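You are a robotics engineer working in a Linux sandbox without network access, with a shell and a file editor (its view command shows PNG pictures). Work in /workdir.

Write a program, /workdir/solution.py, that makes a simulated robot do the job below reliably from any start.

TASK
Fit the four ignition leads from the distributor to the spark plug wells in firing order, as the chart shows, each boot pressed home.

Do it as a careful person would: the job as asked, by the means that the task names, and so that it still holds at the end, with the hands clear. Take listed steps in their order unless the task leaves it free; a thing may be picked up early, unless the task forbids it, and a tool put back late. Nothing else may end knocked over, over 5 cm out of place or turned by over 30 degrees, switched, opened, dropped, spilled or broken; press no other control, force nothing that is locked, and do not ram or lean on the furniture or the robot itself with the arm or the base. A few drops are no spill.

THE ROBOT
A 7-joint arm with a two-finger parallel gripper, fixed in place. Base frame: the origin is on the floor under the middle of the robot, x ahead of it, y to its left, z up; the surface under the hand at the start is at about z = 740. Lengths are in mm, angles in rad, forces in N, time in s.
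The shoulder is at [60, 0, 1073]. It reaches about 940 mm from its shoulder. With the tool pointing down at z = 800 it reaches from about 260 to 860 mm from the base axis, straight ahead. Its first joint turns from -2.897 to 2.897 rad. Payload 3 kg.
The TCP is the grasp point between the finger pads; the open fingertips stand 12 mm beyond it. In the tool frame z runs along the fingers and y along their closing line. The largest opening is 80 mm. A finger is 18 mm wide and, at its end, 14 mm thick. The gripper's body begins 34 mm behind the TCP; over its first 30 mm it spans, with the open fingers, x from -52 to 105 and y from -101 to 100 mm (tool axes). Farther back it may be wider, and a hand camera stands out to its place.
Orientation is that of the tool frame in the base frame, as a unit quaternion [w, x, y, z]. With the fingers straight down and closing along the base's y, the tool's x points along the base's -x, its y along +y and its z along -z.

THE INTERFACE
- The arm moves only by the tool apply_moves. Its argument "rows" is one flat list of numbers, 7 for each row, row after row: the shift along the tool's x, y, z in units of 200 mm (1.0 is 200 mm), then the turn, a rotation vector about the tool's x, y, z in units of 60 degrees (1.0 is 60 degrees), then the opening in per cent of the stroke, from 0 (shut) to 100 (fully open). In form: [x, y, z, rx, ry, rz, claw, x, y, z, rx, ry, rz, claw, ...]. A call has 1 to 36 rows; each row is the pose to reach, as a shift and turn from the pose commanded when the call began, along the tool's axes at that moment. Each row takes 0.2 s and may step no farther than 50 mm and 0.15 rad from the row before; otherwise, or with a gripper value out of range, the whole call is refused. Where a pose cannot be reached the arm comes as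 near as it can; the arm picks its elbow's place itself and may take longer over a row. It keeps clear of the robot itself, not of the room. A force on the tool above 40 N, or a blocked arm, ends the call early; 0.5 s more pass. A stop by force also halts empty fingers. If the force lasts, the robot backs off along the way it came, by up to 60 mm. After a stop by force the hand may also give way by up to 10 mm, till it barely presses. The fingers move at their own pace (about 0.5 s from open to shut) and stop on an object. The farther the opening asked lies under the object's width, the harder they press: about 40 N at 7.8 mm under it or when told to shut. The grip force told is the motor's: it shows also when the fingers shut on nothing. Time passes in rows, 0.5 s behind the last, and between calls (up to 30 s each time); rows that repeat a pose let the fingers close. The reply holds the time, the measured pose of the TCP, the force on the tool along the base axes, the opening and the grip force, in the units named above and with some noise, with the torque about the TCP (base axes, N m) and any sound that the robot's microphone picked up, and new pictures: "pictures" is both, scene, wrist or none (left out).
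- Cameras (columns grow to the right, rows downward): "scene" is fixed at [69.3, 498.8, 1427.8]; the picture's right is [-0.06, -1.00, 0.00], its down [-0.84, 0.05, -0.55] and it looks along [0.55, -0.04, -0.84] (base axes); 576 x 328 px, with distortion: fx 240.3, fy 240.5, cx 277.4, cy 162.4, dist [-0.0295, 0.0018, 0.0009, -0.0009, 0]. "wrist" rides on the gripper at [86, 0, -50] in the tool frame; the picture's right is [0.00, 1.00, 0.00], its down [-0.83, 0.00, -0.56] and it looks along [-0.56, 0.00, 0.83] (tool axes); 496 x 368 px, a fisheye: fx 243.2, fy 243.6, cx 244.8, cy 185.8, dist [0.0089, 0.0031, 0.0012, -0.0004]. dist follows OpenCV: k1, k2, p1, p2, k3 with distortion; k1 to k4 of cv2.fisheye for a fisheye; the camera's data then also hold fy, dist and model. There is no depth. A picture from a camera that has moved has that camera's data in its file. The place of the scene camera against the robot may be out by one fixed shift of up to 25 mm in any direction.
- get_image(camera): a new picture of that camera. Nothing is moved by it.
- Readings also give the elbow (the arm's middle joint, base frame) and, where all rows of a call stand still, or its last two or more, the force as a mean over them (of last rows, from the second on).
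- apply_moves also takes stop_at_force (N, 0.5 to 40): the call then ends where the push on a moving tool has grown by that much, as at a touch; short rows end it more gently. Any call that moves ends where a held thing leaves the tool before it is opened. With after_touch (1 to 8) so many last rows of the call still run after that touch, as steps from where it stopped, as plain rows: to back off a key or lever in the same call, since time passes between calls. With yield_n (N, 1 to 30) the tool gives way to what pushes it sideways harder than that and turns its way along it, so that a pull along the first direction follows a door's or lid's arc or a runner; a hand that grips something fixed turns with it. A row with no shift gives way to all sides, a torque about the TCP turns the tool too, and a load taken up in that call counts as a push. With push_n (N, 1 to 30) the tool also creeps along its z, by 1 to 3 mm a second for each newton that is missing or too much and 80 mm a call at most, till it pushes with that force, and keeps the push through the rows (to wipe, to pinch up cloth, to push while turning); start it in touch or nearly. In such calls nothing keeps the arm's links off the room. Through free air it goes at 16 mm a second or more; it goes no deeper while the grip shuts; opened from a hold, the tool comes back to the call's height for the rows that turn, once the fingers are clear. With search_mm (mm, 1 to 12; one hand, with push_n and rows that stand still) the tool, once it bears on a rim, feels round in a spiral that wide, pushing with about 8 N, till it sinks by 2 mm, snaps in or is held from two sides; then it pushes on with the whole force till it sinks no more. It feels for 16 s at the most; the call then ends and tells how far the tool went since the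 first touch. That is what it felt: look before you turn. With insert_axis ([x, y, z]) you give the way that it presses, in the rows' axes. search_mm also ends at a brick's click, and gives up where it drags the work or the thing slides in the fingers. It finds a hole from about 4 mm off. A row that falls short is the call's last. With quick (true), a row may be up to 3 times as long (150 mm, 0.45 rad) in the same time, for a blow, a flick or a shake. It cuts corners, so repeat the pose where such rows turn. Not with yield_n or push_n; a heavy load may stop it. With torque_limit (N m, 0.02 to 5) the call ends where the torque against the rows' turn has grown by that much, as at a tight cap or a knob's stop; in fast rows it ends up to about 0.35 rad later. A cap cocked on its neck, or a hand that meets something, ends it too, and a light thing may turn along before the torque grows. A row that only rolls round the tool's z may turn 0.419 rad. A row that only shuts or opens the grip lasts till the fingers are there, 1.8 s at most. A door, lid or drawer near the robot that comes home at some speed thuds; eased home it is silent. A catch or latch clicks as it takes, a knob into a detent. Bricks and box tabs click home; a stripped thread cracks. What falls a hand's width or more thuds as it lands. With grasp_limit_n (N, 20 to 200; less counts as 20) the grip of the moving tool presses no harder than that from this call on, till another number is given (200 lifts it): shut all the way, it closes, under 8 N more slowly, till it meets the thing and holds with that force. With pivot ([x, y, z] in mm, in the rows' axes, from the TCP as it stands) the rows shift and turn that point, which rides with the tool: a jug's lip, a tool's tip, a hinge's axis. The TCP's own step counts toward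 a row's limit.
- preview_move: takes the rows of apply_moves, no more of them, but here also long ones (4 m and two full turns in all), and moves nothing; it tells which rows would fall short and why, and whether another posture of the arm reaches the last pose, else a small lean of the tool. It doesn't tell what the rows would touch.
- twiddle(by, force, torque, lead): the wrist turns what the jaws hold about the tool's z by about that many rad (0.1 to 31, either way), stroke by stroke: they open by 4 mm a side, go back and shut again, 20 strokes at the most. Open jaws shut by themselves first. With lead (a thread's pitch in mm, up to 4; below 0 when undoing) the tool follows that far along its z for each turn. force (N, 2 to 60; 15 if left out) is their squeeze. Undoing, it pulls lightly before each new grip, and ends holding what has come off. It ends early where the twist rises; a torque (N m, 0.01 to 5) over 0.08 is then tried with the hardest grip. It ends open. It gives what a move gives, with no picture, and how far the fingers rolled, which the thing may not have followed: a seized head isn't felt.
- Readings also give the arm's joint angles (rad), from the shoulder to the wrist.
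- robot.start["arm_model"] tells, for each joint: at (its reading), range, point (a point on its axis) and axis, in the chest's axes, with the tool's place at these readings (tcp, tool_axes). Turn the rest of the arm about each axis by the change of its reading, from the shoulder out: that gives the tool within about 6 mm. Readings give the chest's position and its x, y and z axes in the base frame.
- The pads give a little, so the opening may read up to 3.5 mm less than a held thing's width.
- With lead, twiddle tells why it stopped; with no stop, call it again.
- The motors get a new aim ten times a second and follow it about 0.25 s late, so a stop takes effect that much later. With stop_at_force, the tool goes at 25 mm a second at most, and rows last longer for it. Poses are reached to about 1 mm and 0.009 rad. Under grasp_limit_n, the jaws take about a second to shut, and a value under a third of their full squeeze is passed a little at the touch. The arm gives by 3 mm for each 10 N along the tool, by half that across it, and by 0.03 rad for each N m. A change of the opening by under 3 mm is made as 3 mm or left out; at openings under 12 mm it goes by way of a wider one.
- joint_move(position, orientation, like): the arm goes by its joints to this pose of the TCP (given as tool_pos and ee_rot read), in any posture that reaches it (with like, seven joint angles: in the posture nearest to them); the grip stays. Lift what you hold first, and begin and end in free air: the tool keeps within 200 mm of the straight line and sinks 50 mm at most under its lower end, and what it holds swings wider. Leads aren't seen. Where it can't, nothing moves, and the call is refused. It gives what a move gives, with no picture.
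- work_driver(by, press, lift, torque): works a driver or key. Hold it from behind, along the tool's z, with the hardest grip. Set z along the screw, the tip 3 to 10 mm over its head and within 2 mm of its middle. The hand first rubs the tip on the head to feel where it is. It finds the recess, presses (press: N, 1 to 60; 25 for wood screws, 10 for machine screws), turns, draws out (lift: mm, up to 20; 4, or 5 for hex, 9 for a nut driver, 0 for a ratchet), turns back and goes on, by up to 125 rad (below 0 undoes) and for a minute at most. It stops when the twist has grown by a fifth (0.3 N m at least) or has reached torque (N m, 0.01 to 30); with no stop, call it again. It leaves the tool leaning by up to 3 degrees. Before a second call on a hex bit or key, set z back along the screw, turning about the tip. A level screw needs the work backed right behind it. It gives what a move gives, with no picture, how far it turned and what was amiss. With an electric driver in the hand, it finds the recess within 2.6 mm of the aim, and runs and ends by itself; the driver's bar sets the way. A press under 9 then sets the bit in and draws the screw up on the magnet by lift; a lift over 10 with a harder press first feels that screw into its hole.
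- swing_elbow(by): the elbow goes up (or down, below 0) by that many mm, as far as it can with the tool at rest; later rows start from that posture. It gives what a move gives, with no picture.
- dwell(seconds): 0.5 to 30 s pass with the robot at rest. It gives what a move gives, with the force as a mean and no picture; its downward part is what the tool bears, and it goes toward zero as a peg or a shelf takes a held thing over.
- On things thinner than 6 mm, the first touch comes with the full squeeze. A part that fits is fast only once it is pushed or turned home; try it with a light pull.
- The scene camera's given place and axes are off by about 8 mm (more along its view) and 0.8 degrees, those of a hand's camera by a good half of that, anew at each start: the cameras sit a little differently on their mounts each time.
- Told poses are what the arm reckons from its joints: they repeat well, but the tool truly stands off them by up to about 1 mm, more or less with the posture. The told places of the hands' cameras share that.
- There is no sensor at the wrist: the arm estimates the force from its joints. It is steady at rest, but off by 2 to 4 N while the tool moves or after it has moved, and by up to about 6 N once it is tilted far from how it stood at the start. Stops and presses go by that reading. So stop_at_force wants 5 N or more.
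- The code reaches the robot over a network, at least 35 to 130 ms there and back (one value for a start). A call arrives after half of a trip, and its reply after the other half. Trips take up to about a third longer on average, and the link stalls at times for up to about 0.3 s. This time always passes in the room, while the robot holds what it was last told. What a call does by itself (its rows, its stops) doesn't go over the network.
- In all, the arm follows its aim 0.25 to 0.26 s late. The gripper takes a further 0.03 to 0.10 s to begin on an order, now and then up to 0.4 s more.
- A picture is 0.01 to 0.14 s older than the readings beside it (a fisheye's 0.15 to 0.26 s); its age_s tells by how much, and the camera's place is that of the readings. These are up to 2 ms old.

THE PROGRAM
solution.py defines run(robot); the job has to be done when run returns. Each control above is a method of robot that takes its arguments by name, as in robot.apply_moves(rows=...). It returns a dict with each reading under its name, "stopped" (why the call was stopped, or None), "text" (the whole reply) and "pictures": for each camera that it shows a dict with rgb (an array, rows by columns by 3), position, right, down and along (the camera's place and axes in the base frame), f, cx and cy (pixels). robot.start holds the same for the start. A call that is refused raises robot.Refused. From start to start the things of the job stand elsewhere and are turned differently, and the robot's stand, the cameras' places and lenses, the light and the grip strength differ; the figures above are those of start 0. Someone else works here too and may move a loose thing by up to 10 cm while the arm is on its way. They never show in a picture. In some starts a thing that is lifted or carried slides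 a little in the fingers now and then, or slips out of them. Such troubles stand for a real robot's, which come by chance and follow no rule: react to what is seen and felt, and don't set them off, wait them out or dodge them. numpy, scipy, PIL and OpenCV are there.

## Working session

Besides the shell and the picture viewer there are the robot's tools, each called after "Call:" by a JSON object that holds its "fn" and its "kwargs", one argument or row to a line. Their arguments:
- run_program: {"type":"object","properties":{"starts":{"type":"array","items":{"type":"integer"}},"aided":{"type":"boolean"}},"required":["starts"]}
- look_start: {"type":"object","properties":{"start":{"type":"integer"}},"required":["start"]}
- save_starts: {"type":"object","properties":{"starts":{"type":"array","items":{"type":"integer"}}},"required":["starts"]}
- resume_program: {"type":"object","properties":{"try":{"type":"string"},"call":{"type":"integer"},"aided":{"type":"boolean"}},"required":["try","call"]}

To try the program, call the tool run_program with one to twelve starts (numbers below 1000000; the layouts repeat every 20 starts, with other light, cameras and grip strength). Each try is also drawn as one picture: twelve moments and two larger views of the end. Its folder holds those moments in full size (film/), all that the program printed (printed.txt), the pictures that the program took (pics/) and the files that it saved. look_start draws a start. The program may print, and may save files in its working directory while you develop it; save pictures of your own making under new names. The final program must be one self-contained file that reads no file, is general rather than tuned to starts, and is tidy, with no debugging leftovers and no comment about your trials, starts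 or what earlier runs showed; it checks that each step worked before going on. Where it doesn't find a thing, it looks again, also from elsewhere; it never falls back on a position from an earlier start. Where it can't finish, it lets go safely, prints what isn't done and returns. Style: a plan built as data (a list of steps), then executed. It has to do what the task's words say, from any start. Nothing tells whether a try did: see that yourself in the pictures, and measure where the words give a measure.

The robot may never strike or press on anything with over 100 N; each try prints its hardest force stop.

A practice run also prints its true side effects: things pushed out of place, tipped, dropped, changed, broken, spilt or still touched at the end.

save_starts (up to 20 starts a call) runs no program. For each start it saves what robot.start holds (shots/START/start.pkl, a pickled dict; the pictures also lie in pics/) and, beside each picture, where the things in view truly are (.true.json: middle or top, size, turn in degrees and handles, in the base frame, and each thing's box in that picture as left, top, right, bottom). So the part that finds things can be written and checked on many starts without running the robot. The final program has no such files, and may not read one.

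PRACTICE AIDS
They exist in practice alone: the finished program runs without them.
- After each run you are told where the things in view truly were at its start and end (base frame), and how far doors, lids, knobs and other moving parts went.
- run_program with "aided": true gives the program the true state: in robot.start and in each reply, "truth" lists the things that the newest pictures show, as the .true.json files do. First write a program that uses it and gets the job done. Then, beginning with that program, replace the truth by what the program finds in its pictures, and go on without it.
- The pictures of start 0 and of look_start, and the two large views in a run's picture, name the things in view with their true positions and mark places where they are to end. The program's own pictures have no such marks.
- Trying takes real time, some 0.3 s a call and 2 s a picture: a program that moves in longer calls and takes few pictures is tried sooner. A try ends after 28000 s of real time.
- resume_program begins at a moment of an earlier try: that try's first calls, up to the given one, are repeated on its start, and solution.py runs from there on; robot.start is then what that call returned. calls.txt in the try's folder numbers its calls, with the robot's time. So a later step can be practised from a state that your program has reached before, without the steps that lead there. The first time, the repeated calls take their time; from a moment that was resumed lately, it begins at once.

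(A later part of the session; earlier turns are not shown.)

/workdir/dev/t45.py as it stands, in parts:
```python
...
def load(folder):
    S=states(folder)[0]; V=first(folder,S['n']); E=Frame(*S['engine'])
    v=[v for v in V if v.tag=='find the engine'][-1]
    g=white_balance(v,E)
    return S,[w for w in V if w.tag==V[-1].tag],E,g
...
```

Call:
{"fn": "run_program", "kwargs": {
  "starts": [400,401,402,403,404,405,406,407,408,409,410,411]
}}

```text
start 400: the program ran to its end; ended at 1290 s after 502 calls; force stops 0; side effects: none; picture: runs/044_start400/film.png
truly, at the start (base frame, mm): ignition lead middle [193.0, 645.0, 744.0]; spark plug boot middle [80.0, 620.0, 749.0], turned -66.0 degrees; distributor boot middle [105.0, 581.0, 748.0], turned -67.0 degrees; ignition lead middle [165.0, 548.0, 744.0]; spark plug boot middle [55.0, 512.0, 749.0], turned -60.0 degrees; distributor boot middle [83.0, 475.0, 748.0], turned -60.0 degrees; ignition lead middle [439.0, 231.0, 789.0]; spark plug boot middle [376.0, 167.0, 750.0], turned -38.0 degrees; distributor boot middle [416.0, 143.0, 748.0], turned -38.0 degrees; ignition lead middle [591.0, 43.0, 744.0]; spark plug boot middle [476.0, 47.0, 749.0], turned -81.0 degrees; distributor boot middle [490.0, 3.0, 748.0], turned -81.0 degrees
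truly, at the end (base frame, mm): ignition lead middle [371.0, 389.0, 931.0]; spark plug boot middle [379.0, 335.0, 813.0], turned -14.0 degrees; distributor boot middle [405.0, 447.0, 846.0], turned 72.0 degrees; ignition lead middle [379.0, 424.0, 931.0]; spark plug boot middle [321.0, 393.0, 813.0], turned -39.0 degrees; distributor boot middle [461.0, 448.0, 846.0], turned 42.0 degrees; ignition lead middle [329.0, 441.0, 926.0]; spark plug boot middle [263.0, 451.0, 813.0], turned -102.0 degrees; distributor boot middle [433.0, 419.0, 846.0], turned -63.0 degrees; ignition lead middle [430.0, 368.0, 925.0]; spark plug boot middle [437.0, 277.0, 813.0], turned 111.0 degrees; distributor boot middle [433.0, 476.0, 846.0], turned 101.0 degrees
All four leads are fitted.

start 401: the program ran to its end; ended at 1190 s after 452 calls; force stops 0; side effects: none; picture: runs/044_start401/film.png
truly, at the start (base frame, mm): ignition lead middle [161.0, 797.0, 747.0]; spark plug boot middle [63.0, 737.0, 757.0], turned -49.0 degrees; distributor boot middle [94.0, 713.0, 749.0], turned -50.0 degrees; ignition lead middle [106.0, 744.0, 745.0]; spark plug boot middle [55.0, 642.0, 749.0], turned -14.0 degrees; distributor boot middle [100.0, 635.0, 748.0], turned -16.0 degrees; ignition lead middle [513.0, 353.0, 744.0]; spark plug boot middle [439.0, 262.0, 749.0], turned -21.0 degrees; distributor boot middle [484.0, 252.0, 748.0], turned -21.0 degrees; ignition lead middle [680.0, 330.0, 744.0]; spark plug boot middle [627.0, 228.0, 749.0], turned -16.0 degrees; distributor boot middle [673.0, 222.0, 748.0], turned -16.0 degrees
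truly, at the end (base frame, mm): ignition lead middle [385.0, 530.0, 934.0]; spark plug boot middle [379.0, 477.0, 813.0], turned -72.0 degrees; distributor boot middle [405.0, 589.0, 846.0], turned 109.0 degrees; ignition lead middle [422.0, 512.0, 924.0]; spark plug boot middle [437.0, 419.0, 813.0], turned 75.0 degrees; distributor boot middle [433.0, 617.0, 846.0], turned 66.0 degrees; ignition lead middle [380.0, 597.0, 918.0]; spark plug boot middle [321.0, 535.0, 813.0], turned -59.0 degrees; distributor boot middle [462.0, 589.0, 846.0], turned 12.0 degrees; ignition lead middle [332.0, 611.0, 900.0]; spark plug boot middle [263.0, 593.0, 813.0], turned -28.0 degrees; distributor boot middle [433.0, 561.0, 846.0], turned 6.0 degrees
seat the second lead's distributor boot: the boot found no way in
All four leads are fitted.

start 402: the program ran to its end; ended at 1163 s after 460 calls; force stops 0; side effects: none; picture: runs/044_start402/film.png
truly, at the start (base frame, mm): ignition lead middle [600.0, 417.0, 744.0]; spark plug boot middle [489.0, 448.0, 749.0], turned -94.0 degrees; distributor boot middle [492.0, 402.0, 748.0], turned -94.0 degrees; ignition lead middle [686.0, 359.0, 744.0]; spark plug boot middle [579.0, 317.0, 749.0], turned -57.0 degrees; distributor boot middle [609.0, 282.0, 748.0], turned -58.0 degrees; ignition lead middle [505.0, -177.0, 751.0]; spark plug boot middle [402.0, -131.0, 749.0], turned -72.0 degrees; distributor boot middle [423.0, -173.0, 748.0], turned -72.0 degrees; ignition lead middle [576.0, -319.0, 744.0]; spark plug boot middle [460.0, -322.0, 749.0], turned -77.0 degrees; distributor boot middle [477.0, -366.0, 748.0], turned -77.0 degrees
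truly, at the end (base frame, mm): ignition lead middle [596.0, 64.0, 931.0]; spark plug boot middle [555.0, 133.0, 813.0], turned -83.0 degrees; distributor boot middle [653.0, -10.0, 846.0], turned -40.0 degrees; ignition lead middle [614.0, -43.0, 925.0]; spark plug boot middle [555.0, -113.0, 813.0], turned 46.0 degrees; distributor boot middle [693.0, 30.0, 846.0], turned 36.0 degrees; ignition lead middle [632.0, 5.0, 923.0]; spark plug boot middle [555.0, 51.0, 813.0], turned -70.0 degrees; distributor boot middle [693.0, -10.0, 846.0], turned 20.0 degrees; ignition lead middle [596.0, -2.0, 933.0]; spark plug boot middle [555.0, -31.0, 813.0], turned -85.0 degrees; distributor boot middle [653.0, 30.0, 846.0], turned 4.0 degrees
All four leads are fitted.

start 403: the program ran to its end; ended at 1161 s after 472 calls; force stops 0; side effects: none; picture: runs/044_start403/film.png
truly, at the start (base frame, mm): ignition lead middle [175.0, 762.0, 744.0]; spark plug boot middle [61.0, 740.0, 749.0], turned -67.0 degrees; distributor boot middle [85.0, 700.0, 748.0], turned -67.0 degrees; ignition lead middle [231.0, 611.0, 744.0]; spark plug boot middle [136.0, 572.0, 749.0], turned -76.0 degrees; distributor boot middle [154.0, 529.0, 748.0], turned -75.0 degrees; ignition lead middle [515.0, 307.0, 744.0]; spark plug boot middle [425.0, 231.0, 749.0], turned -19.0 degrees; distributor boot middle [470.0, 223.0, 748.0], turned -19.0 degrees; ignition lead middle [685.0, 236.0, 744.0]; spark plug boot middle [579.0, 191.0, 749.0], turned -55.0 degrees; distributor boot middle [611.0, 156.0, 748.0], turned -55.0 degrees
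truly, at the end (base frame, mm): ignition lead middle [459.0, 476.0, 924.0]; spark plug boot middle [472.0, 383.0, 813.0], turned 83.0 degrees; distributor boot middle [469.0, 582.0, 846.0], turned 62.0 degrees; ignition lead middle [365.0, 558.0, 926.0]; spark plug boot middle [299.0, 557.0, 813.0], turned -21.0 degrees; distributor boot middle [468.0, 525.0, 846.0], turned -20.0 degrees; ignition lead middle [423.0, 554.0, 920.0]; spark plug boot middle [356.0, 499.0, 813.0], turned -36.0 degrees; distributor boot middle [497.0, 554.0, 846.0], turned 51.0 degrees; ignition lead middle [425.0, 488.0, 936.0]; spark plug boot middle [414.0, 441.0, 813.0], turned -34.0 degrees; distributor boot middle [441.0, 554.0, 846.0], turned 176.0 degrees
All four leads are fitted.

start 404: the program ran to its end; ended at 1106 s after 449 calls; force stops 0; side effects: none; picture: runs/044_start404/film.png
truly, at the start (base frame, mm): ignition lead middle [185.0, 728.0, 744.0]; spark plug boot middle [86.0, 668.0, 749.0], turned -48.0 degrees; distributor boot middle [122.0, 639.0, 748.0], turned -48.0 degrees; ignition lead middle [300.0, 634.0, 744.0]; spark plug boot middle [192.0, 620.0, 749.0], turned -82.0 degrees; distributor boot middle [205.0, 575.0, 748.0], turned -82.0 degrees; ignition lead middle [665.0, 289.0, 744.0]; spark plug boot middle [563.0, 236.0, 749.0], turned -51.0 degrees; distributor boot middle [597.0, 204.0, 748.0], turned -51.0 degrees; ignition lead middle [784.0, 253.0, 744.0]; spark plug boot middle [708.0, 166.0, 749.0], turned -30.0 degrees; distributor boot middle [751.0, 149.0, 748.0], turned -30.0 degrees
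truly, at the end (base frame, mm): ignition lead middle [536.0, 499.0, 905.0]; spark plug boot middle [485.0, 441.0, 813.0], turned -66.0 degrees; distributor boot middle [511.0, 554.0, 846.0], turned 50.0 degrees; ignition lead middle [462.0, 577.0, 888.0]; spark plug boot middle [369.0, 557.0, 813.0], turned -126.0 degrees; distributor boot middle [539.0, 525.0, 846.0], turned -84.0 degrees; ignition lead middle [487.0, 529.0, 932.0]; spark plug boot middle [427.0, 499.0, 813.0], turned -43.0 degrees; distributor boot middle [568.0, 554.0, 846.0], turned 53.0 degrees; ignition lead middle [528.0, 479.0, 924.0]; spark plug boot middle [543.0, 383.0, 813.0], turned 67.0 degrees
All four leads are fitted.

start 405: the program ran to its end; ended at 1428 s after 552 calls; force stops 0; side effects: none; picture: runs/044_start405/film.png
truly, at the start (base frame, mm): ignition lead middle [129.0, 776.0, 744.0]; spark plug boot middle [23.0, 731.0, 749.0], turned -56.0 degrees; distributor boot middle [54.0, 697.0, 748.0], turned -56.0 degrees; ignition lead middle [140.0, 658.0, 744.0]; spark plug boot middle [34.0, 611.0, 749.0], turned -55.0 degrees; distributor boot middle [66.0, 578.0, 748.0], turned -55.0 degrees; ignition lead middle [480.0, 318.0, 744.0]; spark plug boot middle [415.0, 220.0, 749.0], turned -13.0 degrees; distributor boot middle [461.0, 217.0, 748.0], turned -13.0 degrees; ignition lead middle [657.0, 338.0, 744.0]; spark plug boot middle [559.0, 278.0, 749.0], turned -48.0 degrees; distributor boot middle [595.0, 249.0, 748.0], turned -48.0 degrees
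truly, at the end (base frame, mm): ignition lead middle [344.0, 534.0, 930.0]; spark plug boot middle [286.0, 499.0, 813.0], turned -54.0 degrees; distributor boot middle [427.0, 553.0, 846.0], turned 31.0 degrees; ignition lead middle [307.0, 548.0, 932.0]; spark plug boot middle [228.0, 557.0, 813.0], turned -37.0 degrees; distributor boot middle [398.0, 525.0, 846.0], turned 12.0 degrees; ignition lead middle [394.0, 478.0, 925.0]; spark plug boot middle [402.0, 383.0, 813.0], turned 127.0 degrees; distributor boot middle [398.0, 582.0, 846.0], turned 116.0 degrees; ignition lead middle [347.0, 497.0, 935.0]; spark plug boot middle [344.0, 441.0, 813.0], turned -28.0 degrees; distributor boot middle [370.0, 554.0, 846.0], turned 91.0 degrees
seat the third lead's plug boot: the boot found no way in
All four leads are fitted.

start 406: the program ran to its end; ended at 1188 s after 474 calls; force stops 0; side effects: none; picture: runs/044_start406/film.png
truly, at the start (base frame, mm): ignition lead middle [605.0, 427.0, 744.0]; spark plug boot middle [511.0, 493.0, 749.0], turned -114.0 degrees; distributor boot middle [499.0, 449.0, 748.0], turned -114.0 degrees; ignition lead middle [676.0, 291.0, 744.0]; spark plug boot middle [564.0, 319.0, 749.0], turned -93.0 degrees; distributor boot middle [569.0, 273.0, 748.0], turned -93.0 degrees; ignition lead middle [518.0, -143.0, 752.0]; spark plug boot middle [406.0, -121.0, 749.0], turned -88.0 degrees; distributor boot middle [413.0, -167.0, 748.0], turned -89.0 degrees; ignition lead middle [566.0, -256.0, 744.0]; spark plug boot middle [451.0, -262.0, 749.0], turned -76.0 degrees; distributor boot middle [469.0, -305.0, 748.0], turned -76.0 degrees
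truly, at the end (base frame, mm): ignition lead middle [599.0, 120.0, 931.0]; spark plug boot middle [555.0, 183.0, 813.0], turned -70.0 degrees; distributor boot middle [653.0, 40.0, 846.0], turned -31.0 degrees; ignition lead middle [620.0, 79.0, 931.0]; spark plug boot middle [555.0, 101.0, 813.0], turned -98.0 degrees; distributor boot middle [693.0, 40.0, 846.0], turned -1.0 degrees; ignition lead middle [622.0, -3.0, 924.0]; spark plug boot middle [555.0, -63.0, 813.0], turned 51.0 degrees; distributor boot middle [693.0, 80.0, 846.0], turned 44.0 degrees; ignition lead middle [593.0, 62.0, 931.0]; spark plug boot middle [555.0, 19.0, 813.0], turned -84.0 degrees; distributor boot middle [653.0, 80.0, 846.0], turned -1.0 degrees
All four leads are fitted.

start 407: the program ran to its end; ended at 1244 s after 488 calls; force stops 0; side effects: none; picture: runs/044_start407/film.png
truly, at the start (base frame, mm): ignition lead middle [176.0, 742.0, 744.0]; spark plug boot middle [87.0, 668.0, 749.0], turned -39.0 degrees; distributor boot middle [127.0, 644.0, 748.0], turned -39.0 degrees; ignition lead middle [209.0, 456.0, 790.0]; spark plug boot middle [119.0, 433.0, 750.0], turned -56.0 degrees; distributor boot middle [150.0, 398.0, 748.0], turned -58.0 degrees; ignition lead middle [484.0, 199.0, 744.0]; spark plug boot middle [400.0, 116.0, 749.0], turned -20.0 degrees; distributor boot middle [445.0, 107.0, 748.0], turned -20.0 degrees; ignition lead middle [677.0, 119.0, 744.0]; spark plug boot middle [567.0, 84.0, 749.0], turned -61.0 degrees; distributor boot middle [595.0, 47.0, 748.0], turned -61.0 degrees
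truly, at the end (base frame, mm): ignition lead middle [429.0, 368.0, 925.0]; spark plug boot middle [437.0, 277.0, 813.0], turned 105.0 degrees; distributor boot middle [433.0, 476.0, 846.0], turned 97.0 degrees; ignition lead middle [339.0, 389.0, 869.0]; spark plug boot middle [263.0, 451.0, 813.0], turned 9.0 degrees; distributor boot middle [433.0, 419.0, 846.0], turned -30.0 degrees; ignition lead middle [384.0, 432.0, 927.0]; spark plug boot middle [321.0, 393.0, 813.0], turned -61.0 degrees; distributor boot middle [462.0, 447.0, 846.0], turned 17.0 degrees; ignition lead middle [364.0, 409.0, 921.0]; spark plug boot middle [379.0, 335.0, 813.0], turned -23.0 degrees; distributor boot middle [405.0, 448.0, 846.0], turned 72.0 degrees
All four leads are fitted.

start 408: the program ran to its end; ended at 962 s after 381 calls; force stops 0; side effects: none; picture: runs/044_start408/film.png
truly, at the start (base frame, mm): ignition lead middle [114.0, 622.0, 744.0]; spark plug boot middle [18.0, 558.0, 749.0], turned -45.0 degrees; distributor boot middle [55.0, 530.0, 748.0], turned -45.0 degrees; ignition lead middle [194.0, 525.0, 744.0]; spark plug boot middle [92.0, 472.0, 749.0], turned -51.0 degrees; distributor boot middle [126.0, 440.0, 748.0], turned -51.0 degrees; ignition lead middle [671.0, 233.0, 744.0]; spark plug boot middle [555.0, 233.0, 749.0], turned -78.0 degrees; distributor boot middle [571.0, 189.0, 748.0], turned -78.0 degrees; ignition lead middle [658.0, 48.0, 744.0]; spark plug boot middle [546.0, 21.0, 749.0], turned -65.0 degrees; distributor boot middle [572.0, -18.0, 748.0], turned -65.0 degrees
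truly, at the end (base frame, mm): ignition lead middle [450.0, 379.0, 896.0]; spark plug boot middle [437.0, 277.0, 813.0], turned 111.0 degrees; distributor boot middle [433.0, 476.0, 846.0], turned -168.0 degrees; ignition lead middle [380.0, 423.0, 931.0]; spark plug boot middle [321.0, 393.0, 813.0], turned -57.0 degrees; distributor boot middle [462.0, 447.0, 846.0], turned 23.0 degrees; ignition lead middle [340.0, 437.0, 931.0]; spark plug boot middle [263.0, 451.0, 813.0], turned -22.0 degrees; distributor boot middle [433.0, 419.0, 846.0], turned -11.0 degrees; ignition lead middle [376.0, 391.0, 932.0]; spark plug boot middle [379.0, 335.0, 813.0], turned -22.0 degrees; distributor boot middle [405.0, 448.0, 846.0], turned 67.0 degrees
All four leads are fitted.

start 409: the program ran to its end; ended at 1420 s after 587 calls; force stops 0; side effects: none; picture: runs/044_start409/film.png
truly, at the start (base frame, mm): ignition lead middle [688.0, -27.0, 744.0]; spark plug boot middle [636.0, 76.0, 749.0], turned -142.0 degrees; distributor boot middle [604.0, 43.0, 748.0], turned -142.0 degrees; ignition lead middle [555.0, -109.0, 744.0]; spark plug boot middle [492.0, -27.0, 749.0], turned -149.0 degrees; distributor boot middle [456.0, -57.0, 748.0], turned -148.0 degrees; ignition lead middle [324.0, -474.0, 744.0]; spark plug boot middle [230.0, -403.0, 749.0], turned -101.0 degrees; distributor boot middle [227.0, -449.0, 748.0], turned -101.0 degrees; ignition lead middle [210.0, -561.0, 744.0]; spark plug boot middle [104.0, -516.0, 749.0], turned -102.0 degrees; distributor boot middle [101.0, -562.0, 748.0], turned -102.0 degrees
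truly, at the end (base frame, mm): ignition lead middle [439.0, -359.0, 925.0]; spark plug boot middle [348.0, -366.0, 813.0], turned 25.0 degrees; distributor boot middle [546.0, -363.0, 846.0], turned 3.0 degrees; ignition lead middle [516.0, -259.0, 925.0]; spark plug boot middle [522.0, -193.0, 814.0], turned -102.0 degrees; distributor boot middle [490.0, -362.0, 846.0], turned -104.0 degrees; ignition lead middle [471.0, -325.0, 928.0]; spark plug boot middle [464.0, -250.0, 813.0], turned -165.0 degrees; distributor boot middle [518.0, -391.0, 846.0], turned -36.0 degrees; ignition lead middle [471.0, -294.0, 924.0]; spark plug boot middle [406.0, -308.0, 813.0], turned -119.0 degrees; distributor boot middle [518.0, -335.0, 846.0], turned -42.0 degrees
seat the fourth lead's plug boot: the boot found no way in
All four leads are fitted.

start 410: the program ran to its end; ended at 1024 s after 400 calls; force stops 0; side effects: none; picture: runs/044_start410/film.png
truly, at the start (base frame, mm): ignition lead middle [196.0, 769.0, 744.0]; spark plug boot middle [125.0, 679.0, 749.0], turned -27.0 degrees; distributor boot middle [169.0, 664.0, 748.0], turned -27.0 degrees; ignition lead middle [203.0, 520.0, 744.0]; spark plug boot middle [115.0, 449.0, 749.0], turned -44.0 degrees; distributor boot middle [152.0, 421.0, 748.0], turned -44.0 degrees; ignition lead middle [529.0, 190.0, 744.0]; spark plug boot middle [421.0, 148.0, 749.0], turned -57.0 degrees; distributor boot middle [452.0, 113.0, 748.0], turned -57.0 degrees; ignition lead middle [675.0, 90.0, 744.0]; spark plug boot middle [561.0, 74.0, 749.0], turned -71.0 degrees; distributor boot middle [582.0, 33.0, 748.0], turned -71.0 degrees
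truly, at the end (base frame, mm): ignition lead middle [463.0, 405.0, 925.0]; spark plug boot middle [472.0, 313.0, 813.0], turned 80.0 degrees; distributor boot middle [469.0, 511.0, 846.0], turned 88.0 degrees; ignition lead middle [413.0, 426.0, 933.0]; spark plug boot middle [414.0, 371.0, 813.0], turned -36.0 degrees; distributor boot middle [441.0, 483.0, 846.0], turned 61.0 degrees; ignition lead middle [415.0, 460.0, 931.0]; spark plug boot middle [356.0, 429.0, 813.0], turned -54.0 degrees; distributor boot middle [497.0, 483.0, 846.0], turned 24.0 degrees; ignition lead middle [376.0, 473.0, 931.0]; spark plug boot middle [299.0, 486.0, 813.0], turned -31.0 degrees; distributor boot middle [469.0, 455.0, 846.0], turned 12.0 degrees
All four leads are fitted.

start 411: the program ran to its end; ended at 2116 s after 860 calls; force stops 0; side effects: none; picture: runs/044_start411/film.png
truly, at the start (base frame, mm): ignition lead middle [159.0, 812.0, 744.0]; spark plug boot middle [44.0, 811.0, 749.0], turned -78.0 degrees; distributor boot middle [60.0, 767.0, 748.0], turned -78.0 degrees; ignition lead middle [254.0, 749.0, 744.0]; spark plug boot middle [161.0, 680.0, 749.0], turned -42.0 degrees; distributor boot middle [200.0, 654.0, 748.0], turned -42.0 degrees; ignition lead middle [684.0, 447.0, 744.0]; spark plug boot middle [591.0, 380.0, 749.0], turned -43.0 degrees; distributor boot middle [626.0, 356.0, 748.0], turned -46.0 degrees; ignition lead middle [648.0, 321.0, 744.0]; spark plug boot middle [551.0, 258.0, 749.0], turned -47.0 degrees; distributor boot middle [588.0, 230.0, 748.0], turned -45.0 degrees
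truly, at the end (base frame, mm): ignition lead middle [415.0, 562.0, 935.0]; spark plug boot middle [414.0, 512.0, 813.0], turned -35.0 degrees; distributor boot middle [441.0, 624.0, 846.0], turned -168.0 degrees; ignition lead middle [459.0, 531.0, 891.0]; spark plug boot middle [472.0, 454.0, 813.0], turned 91.0 degrees; ignition lead middle [416.0, 595.0, 931.0]; spark plug boot middle [356.0, 570.0, 813.0], turned -27.0 degrees; distributor boot middle [497.0, 624.0, 846.0], turned 54.0 degrees; ignition lead middle [362.0, 631.0, 872.0]; spark plug boot middle [298.0, 628.0, 813.0], turned -28.0 degrees; distributor boot middle [468.0, 596.0, 846.0], turned 20.0 degrees
seat the third lead's distributor boot: the boot is not home yet
seat the third lead's distributor boot: the fingers did not close on the cable alone
seat the third lead's distributor boot: the fingers did not close on the distributor boot alone
seat the third lead's distributor boot: the boot is not home yet
seat the third lead's distributor boot: the boot is not home yet
All four leads are fitted.
```

View /workdir/runs/044_start411/film.png

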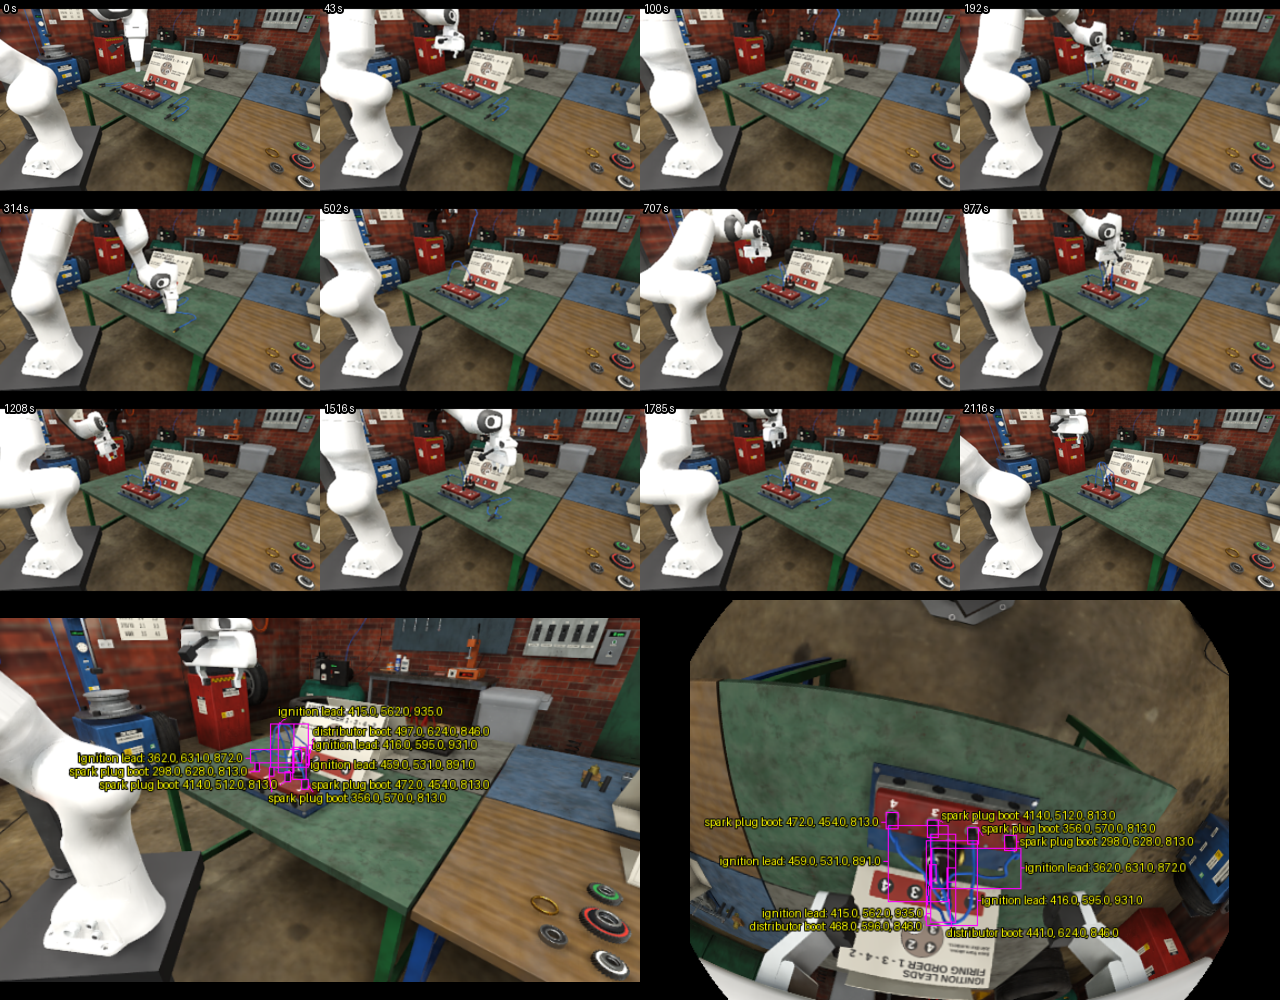

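View /workdir/runs/044_start404/film.png

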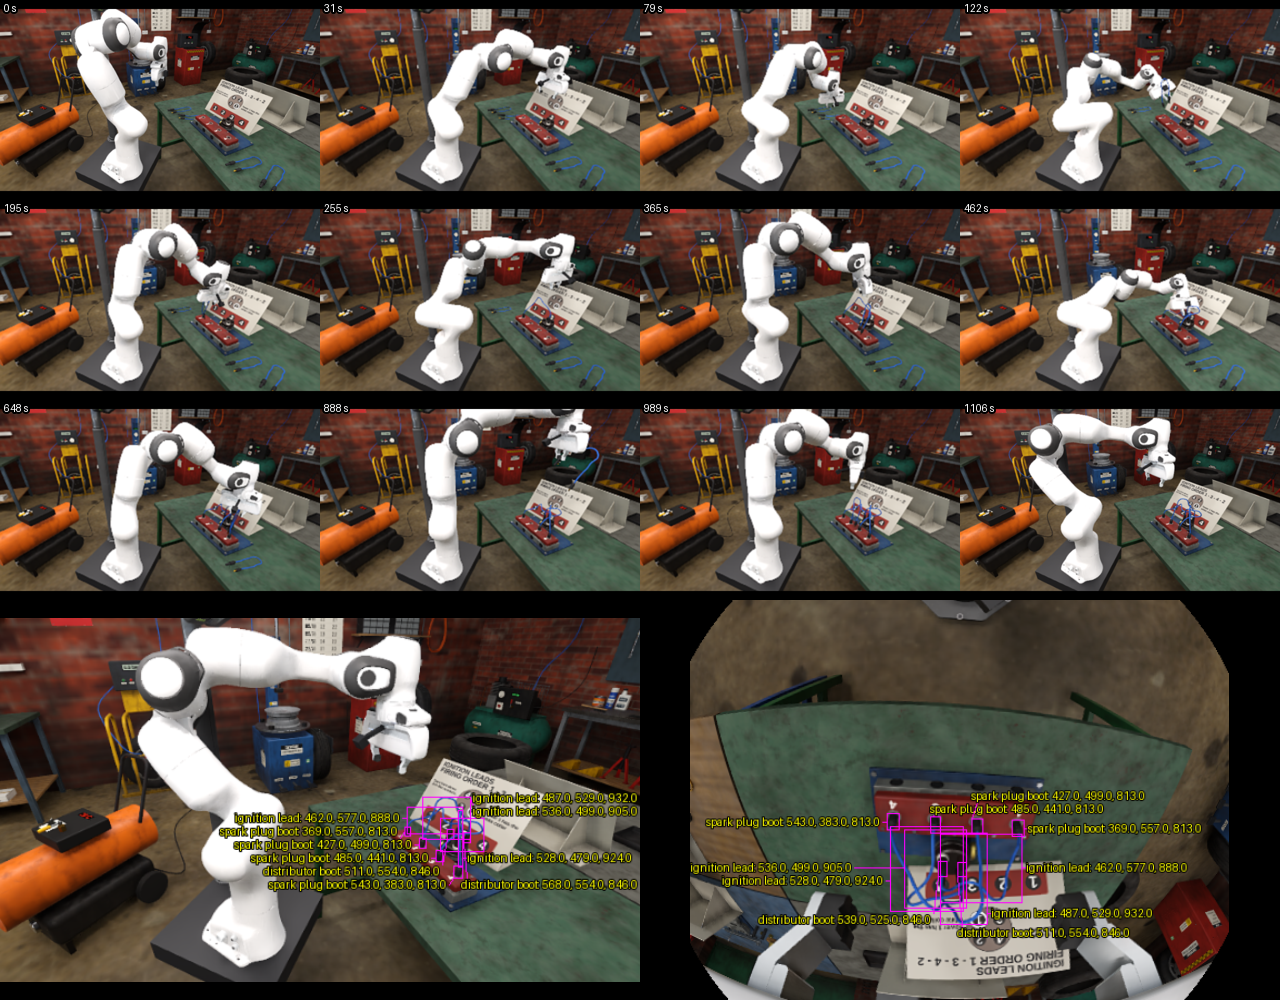

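```bash
cd /workdir && ls runs/044_start411 runs/044_start411/film; ls runs/044_start411/pics | tail -8; ls runs/044_start404/pics | tail -8; cat src/i_job.py
```

```text
runs/044_start411:
calls.txt
film
film.png
pics
printed.txt
solution.py

runs/044_start411/film:
00_0s.png
01_43s.png
02_100s.png
03_192s.png
04_314s.png
05_502s.png
06_707s.png
07_977s.png
08_1208s.png
09_1516s.png
10_1785s.png
11_2116s.png
916_wrist.json
916_wrist.png
918_wrist.json
918_wrist.png
920_wrist.json
920_wrist.png
922_wrist.json
922_wrist.png
492_wrist.json
492_wrist.png
494_wrist.json
494_wrist.png
497_wrist.json
497_wrist.png
499_wrist.json
499_wrist.png


# ---------------------------------------------------------------- the job

ATTEMPTS = 24


class Job:
    def __init__(self, robot):
        self.arm, self.room = Arm(robot), Room()
        self.hand = Hand(self.arm, self.room)
        self.scout, self.planner = Scout(self.hand), self.hand.planner
        self.put_down = None  # how to be rid of what is held, should its step fail
        self.setbacks = (Trouble, robot.Refused, ValueError, LookupError)  # the last two: a search came up empty

    def fetch(self, number):
        """Lift a loose lead by its plug boot in a hold for this well; one that lies badly is laid out first.

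        Awkward leads are used up early, while there is most room on the engine.
        """
        room, hand, planner = self.room, self.hand, self.planner
        self.put_down, laid = hand.lay_down, []
        for choosy, surcharge in ((True, 0), (True, 0), (False, 50)):
            views = self.scout.survey_table()
            holds = {lead: {} if choosy and not lead.is_relaxed else planner.well_holds(number, lead)
                     for lead in room.loose}
            moves = {lead: move for lead in room.loose for move in planner.liftings(lead, holds[lead], surcharge)[:1]}
            note("  choices", [(round(move.cost), round(room.burial(lead))) for lead, move in moves.items()])  # DEV
            if not moves:
                raise Trouble("no lead can be taken")
            awkward = {lead: any(map(lead.lies_at, laid)) or lead.huddling for lead in moves}
            lead = min(moves, key=lambda one: moves[one].cost + room.burial(one) - 45 * awkward[one])
            self.scout.study(lead, moves[lead].path[0][0], views)
            move = hand.take(planner.liftings(lead, holds[lead], surcharge), loose=True)
            room.loose.remove(lead)
            hand.carry(move.path[1:])
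            place, axes = move.path[0]
            if move.held in holds[lead]:
                hand.hoist()
                return lead, axes @ hand_side(move.held.axis)
            self.arm.photo("scene"); note_hang(self.arm)  # DEV
            sweep = 65 * np.sign((lead.line.mean(0) - place) @ axes[:, 1]) if move.held.kind is CABLE else 0
            laid.append(hand.lay_down(sweep))
        raise Trouble("no lead comes to lie well")

    def bring_lead(self, number):
        """Put a loose lead's plug boot into its well, with the other boot standing on the cover beside it."""
        hand, seat = self.hand, self.room.seats[number, PLUG]
        lead, up = self.fetch(number)
        move = hand.begin(self.planner.deliveries(number, [hand.held], lead, up))
        note("  landing", self.room.engine.local(move.landing))  # DEV
        self.room.missed.append(move.path[-1])
        hand.carry(move.path[:-1])
        self.room.missed.pop()
        hand.find_mouth(seat)
        self.room.fitted[number] = Lead({PIN: standing_at(PIN, move.landing)})
        self.finish(number, PLUG, move)

    def move_free_end(self, number, kind):
        """Do the best that can be done for the free boot of a lead whose other boot is seated."""
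        lead, seats = self.room.fitted[number], self.room.seats
        boot, anchor = lead.boots.get(kind), lead.boots[other_kind(kind)]
        hopeful = boot and lead.grasps[kind] < 3 + lead.grasps[CABLE]
        transfers = self.planner.transfers(lead, boot, seats[number, kind], anchor) if hopeful else []
        awkward = least_cost(transfers) > 90 and lead.grasps[CABLE] < 3
        rightings = self.planner.rightings(lead, anchor, seats[number, PLUG]) if awkward else []
        note("  NB costs", least_cost(transfers), least_cost(rightings))  # DEV
        if 2 * least_cost(rightings) + 50 + 30 * lead.grasps[CABLE] < min(least_cost(transfers), 240):
            self.stand_up(lead, kind, rightings)
        elif least_cost(transfers) < 220:
            self.transfer(number, kind, transfers)
        else:
            self.take_out(number, anchor)

    def carry_over(self, lead, moves):
        """Take a part of a half-fitted lead and carry it till just before the end of one of these moves."""
        lead.grasps[moves[0].held.kind] += 1
        move = self.hand.take(moves)
        self.put_down = partial(self.hand.put_back, move)
        self.hand.carry(move.path[1:-1], stop_at_force=TUG_FORCE)
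        self.arm.photo("scene")  # DEV
        return move

    def transfer(self, number, kind, moves):
        move = self.carry_over(self.room.fitted[number], moves)
        self.hand.find_mouth(self.room.seats[number, kind])
        self.finish(number, kind, move)

    def stand_up(self, lead, kind, moves):
        move = self.carry_over(lead, moves)
        self.hand.set_down(move.path[-1])
        lead.boots[kind] = standing_at(kind, move.landing)
        lead.line = arch(*lead.boots.values())
        self.arm.photo(); self.arm.photo("scene")  # DEV
        self.put_down = None
        self.hand.let_go()

    def take_out(self, number, anchor):
        """Pull a lead whose free end can't be got at out of its seat, and lay it out on the table anew."""
        hand = self.hand
        self.put_down = None
        move = hand.take(self.planner.pickups(self.room.fitted[number], anchor, standing_holds(anchor.kind)))
        place, axes = move.path[0]
        self.arm.travel([(place + (anchor.kind.tip_length + 5) * UP, axes)], step=3)
        del self.room.fitted[number]
        self.put_down = hand.lay_down
        hand.lay_down()

    def press_again(self, number):
        """Press a lead's boots that stand in their seats but are not home. One that won't go is put in afresh."""
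        room, lead = self.room, self.room.fitted[number]
        for kind, boot in lead.boots.items():
            if room.is_entered(number, kind) and not room.is_home(number, kind):
                lead.presses[kind] += 1
                if lead.presses[kind] % 5:
                    move = self.hand.take(self.planner.pressings(lead, boot, room.seats[number, kind]))
                    self.finish(number, kind, move)
                elif room.is_entered(number, other_kind(kind)):
                    return self.move_free_end(number, kind)
                else:
                    return self.take_out(number, boot)

    def finish(self, number, kind, move):
        """Press the held boot, which has entered its seat, home and let it go."""
        lead, seat = self.room.fitted[number], self.room.seats[number, kind]
        self.put_down = None
        if not self.room.is_entered(number, kind):
            lead.line = arch(seat, lead.boots[other_kind(kind)])
        lead.boots[kind] = seat.raised(HOME_WITHIN)
        if self.hand.press_home(seat, move.held):
            lead.boots[kind] = seat
            self.room.missed.clear()
        self.hand.let_go()

    def seat_boot(self, number, kind):
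        """See to it that one boot of the lead with this number is home."""
        room = self.room
        if number in room.fitted or self.arm.heard["pop"] > self.scout.pops:
            self.scout.watch_leads()
        if number not in room.fitted:
            self.bring_lead(number)
        elif room.is_entered(number, kind) or not room.is_home(number, other_kind(kind)):
            self.press_again(number)
        else:
            self.move_free_end(number, kind)
        if not room.is_home(number, kind):
            raise Trouble("the boot is not home yet")

    def check_boots(self):
        self.scout.watch_leads()
        for key in self.room.seats:
            if not self.room.is_home(*key):
                self.seat_boot(*key)
                raise Trouble("a boot had come loose")

    def stand_clear(self):
        shoulder = self.arm.kinematics.shoulder
        bearing = azimuth_of(self.room.engine.origin - shoulder)
        self.hand.reach((at_height(shoulder + 380 * level(bearing), self.room.table + HIGH + 60), lean(bearing, 0)))

    def recover(self):
        """Put down what is held and get the fingers clear."""
        for _ in range(3):
            with suppress(*self.setbacks):
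                if self.arm.holding and self.put_down:
                    self.put_down()
                break
        with suppress(*self.setbacks):
            if self.hand.engaged:
                self.hand.let_go()

    def attempt(self, step):
        """Carry out a step, again and a little differently where it goes wrong; True if it worked."""
        for count in range(ATTEMPTS):
            self.hand.repeating = count > 0
            TAG[0] = step.goal; note("STEP", step.goal, count, self.arm.reading["t"])  # DEV
            try:
                if self.hand.engaged:
                    raise Trouble("a cable holds the hand")
                step.action(*step.arguments)
                return True
            except self.setbacks as trouble:
                print(f"{step.goal}: {trouble}")
                note("  TROUBLE", trouble); self.arm.photo(); self.arm.photo("scene")  # DEV
                self.recover()
        return False


@dataclass
class Step:
    goal: str
    action: Callable
    arguments: tuple = ()


def make_plan(job):
    plan = [Step("find the engine", job.scout.find_engine),
            Step("measure the wells and towers", job.scout.measure_engine),
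            Step("read the chart", job.scout.read_wiring)]
    for number, ordinal in enumerate(("first", "second", "third", "fourth")):
        plan += [Step(f"seat the {ordinal} lead's {kind.name}", job.seat_boot, (number, kind)) for kind in (PLUG, PIN)]
    return plan + [Step("check all boots", job.check_boots), Step("stand clear", job.stand_clear)]


def run(robot):
    job = Job(robot)
    plan = make_plan(job)
    for index, step in enumerate(plan):
        if not job.attempt(step):
            print("Not done:", "; ".join(left.goal for left in plan[index:]))
            return
    print("All four leads are fitted.")
```

```bash
cd /workdir && cat > dev/chk_hidden.py <<'EOF'
import json,glob,sys,numpy as np,cv2
def proj(c,P):
    d=np.array(P,float)-np.array(c['position'])
    x,y,z=d@np.array(c['right']),d@np.array(c['down']),d@np.array(c['along'])
    r=np.hypot(x,y);th=np.arctan2(r,z);k=c['dist']
    td=th*(1+k[0]*th**2+k[1]*th**4+k[2]*th**6+k[3]*th**8)
    f=c.get('f',c.get('fx'))
    return np.array([c['cx']+f*td*x/r,c['cy']+c.get('fy',f)*td*y/r])
rows=[]
for a in sys.argv[1:]:
    run,x,y=a.split(',');P=[float(x),float(y),846]
    fs=sorted(glob.glob(f'runs/{run}/pics/*_wrist.json'),key=lambda s:int(s.split('/')[-1].split('_')[0]))[-5:]
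    row=[]
    for f in fs:
        c=json.load(open(f)); c=c.get('camera',c) if 'position' not in c else c
        im=cv2.imread(f[:-4]+'png');p=proj(c,P)
        H=50;S=3
        M=np.array([[S,0,-S*(p[0]-H)],[0,S,-S*(p[1]-H)]],float)
        cr=cv2.warpAffine(im,M,(2*H*S,2*H*S),flags=cv2.INTER_CUBIC)
        cr=(255*(cr/255.)**0.6).astype(np.uint8)
        cv2.circle(cr,(H*S,H*S),3,(0,255,0),1)
        row.append(cr)
    rows.append(np.hstack(row))
cv2.imwrite('tmp/hid.png',np.vstack(rows))
EOF
python dev/chk_hidden.py 044_start404,539,582 044_start411,469,653; for s in 404 411; do grep -c snap runs/044_start$s/calls.txt; done; tail -3 runs/044_start411/calls.txt | cut -c1-200
```

```text
0
0
851 2111.1 s joint_move
852 2111.1 s get_image
853 2115.4 s joint_move
```

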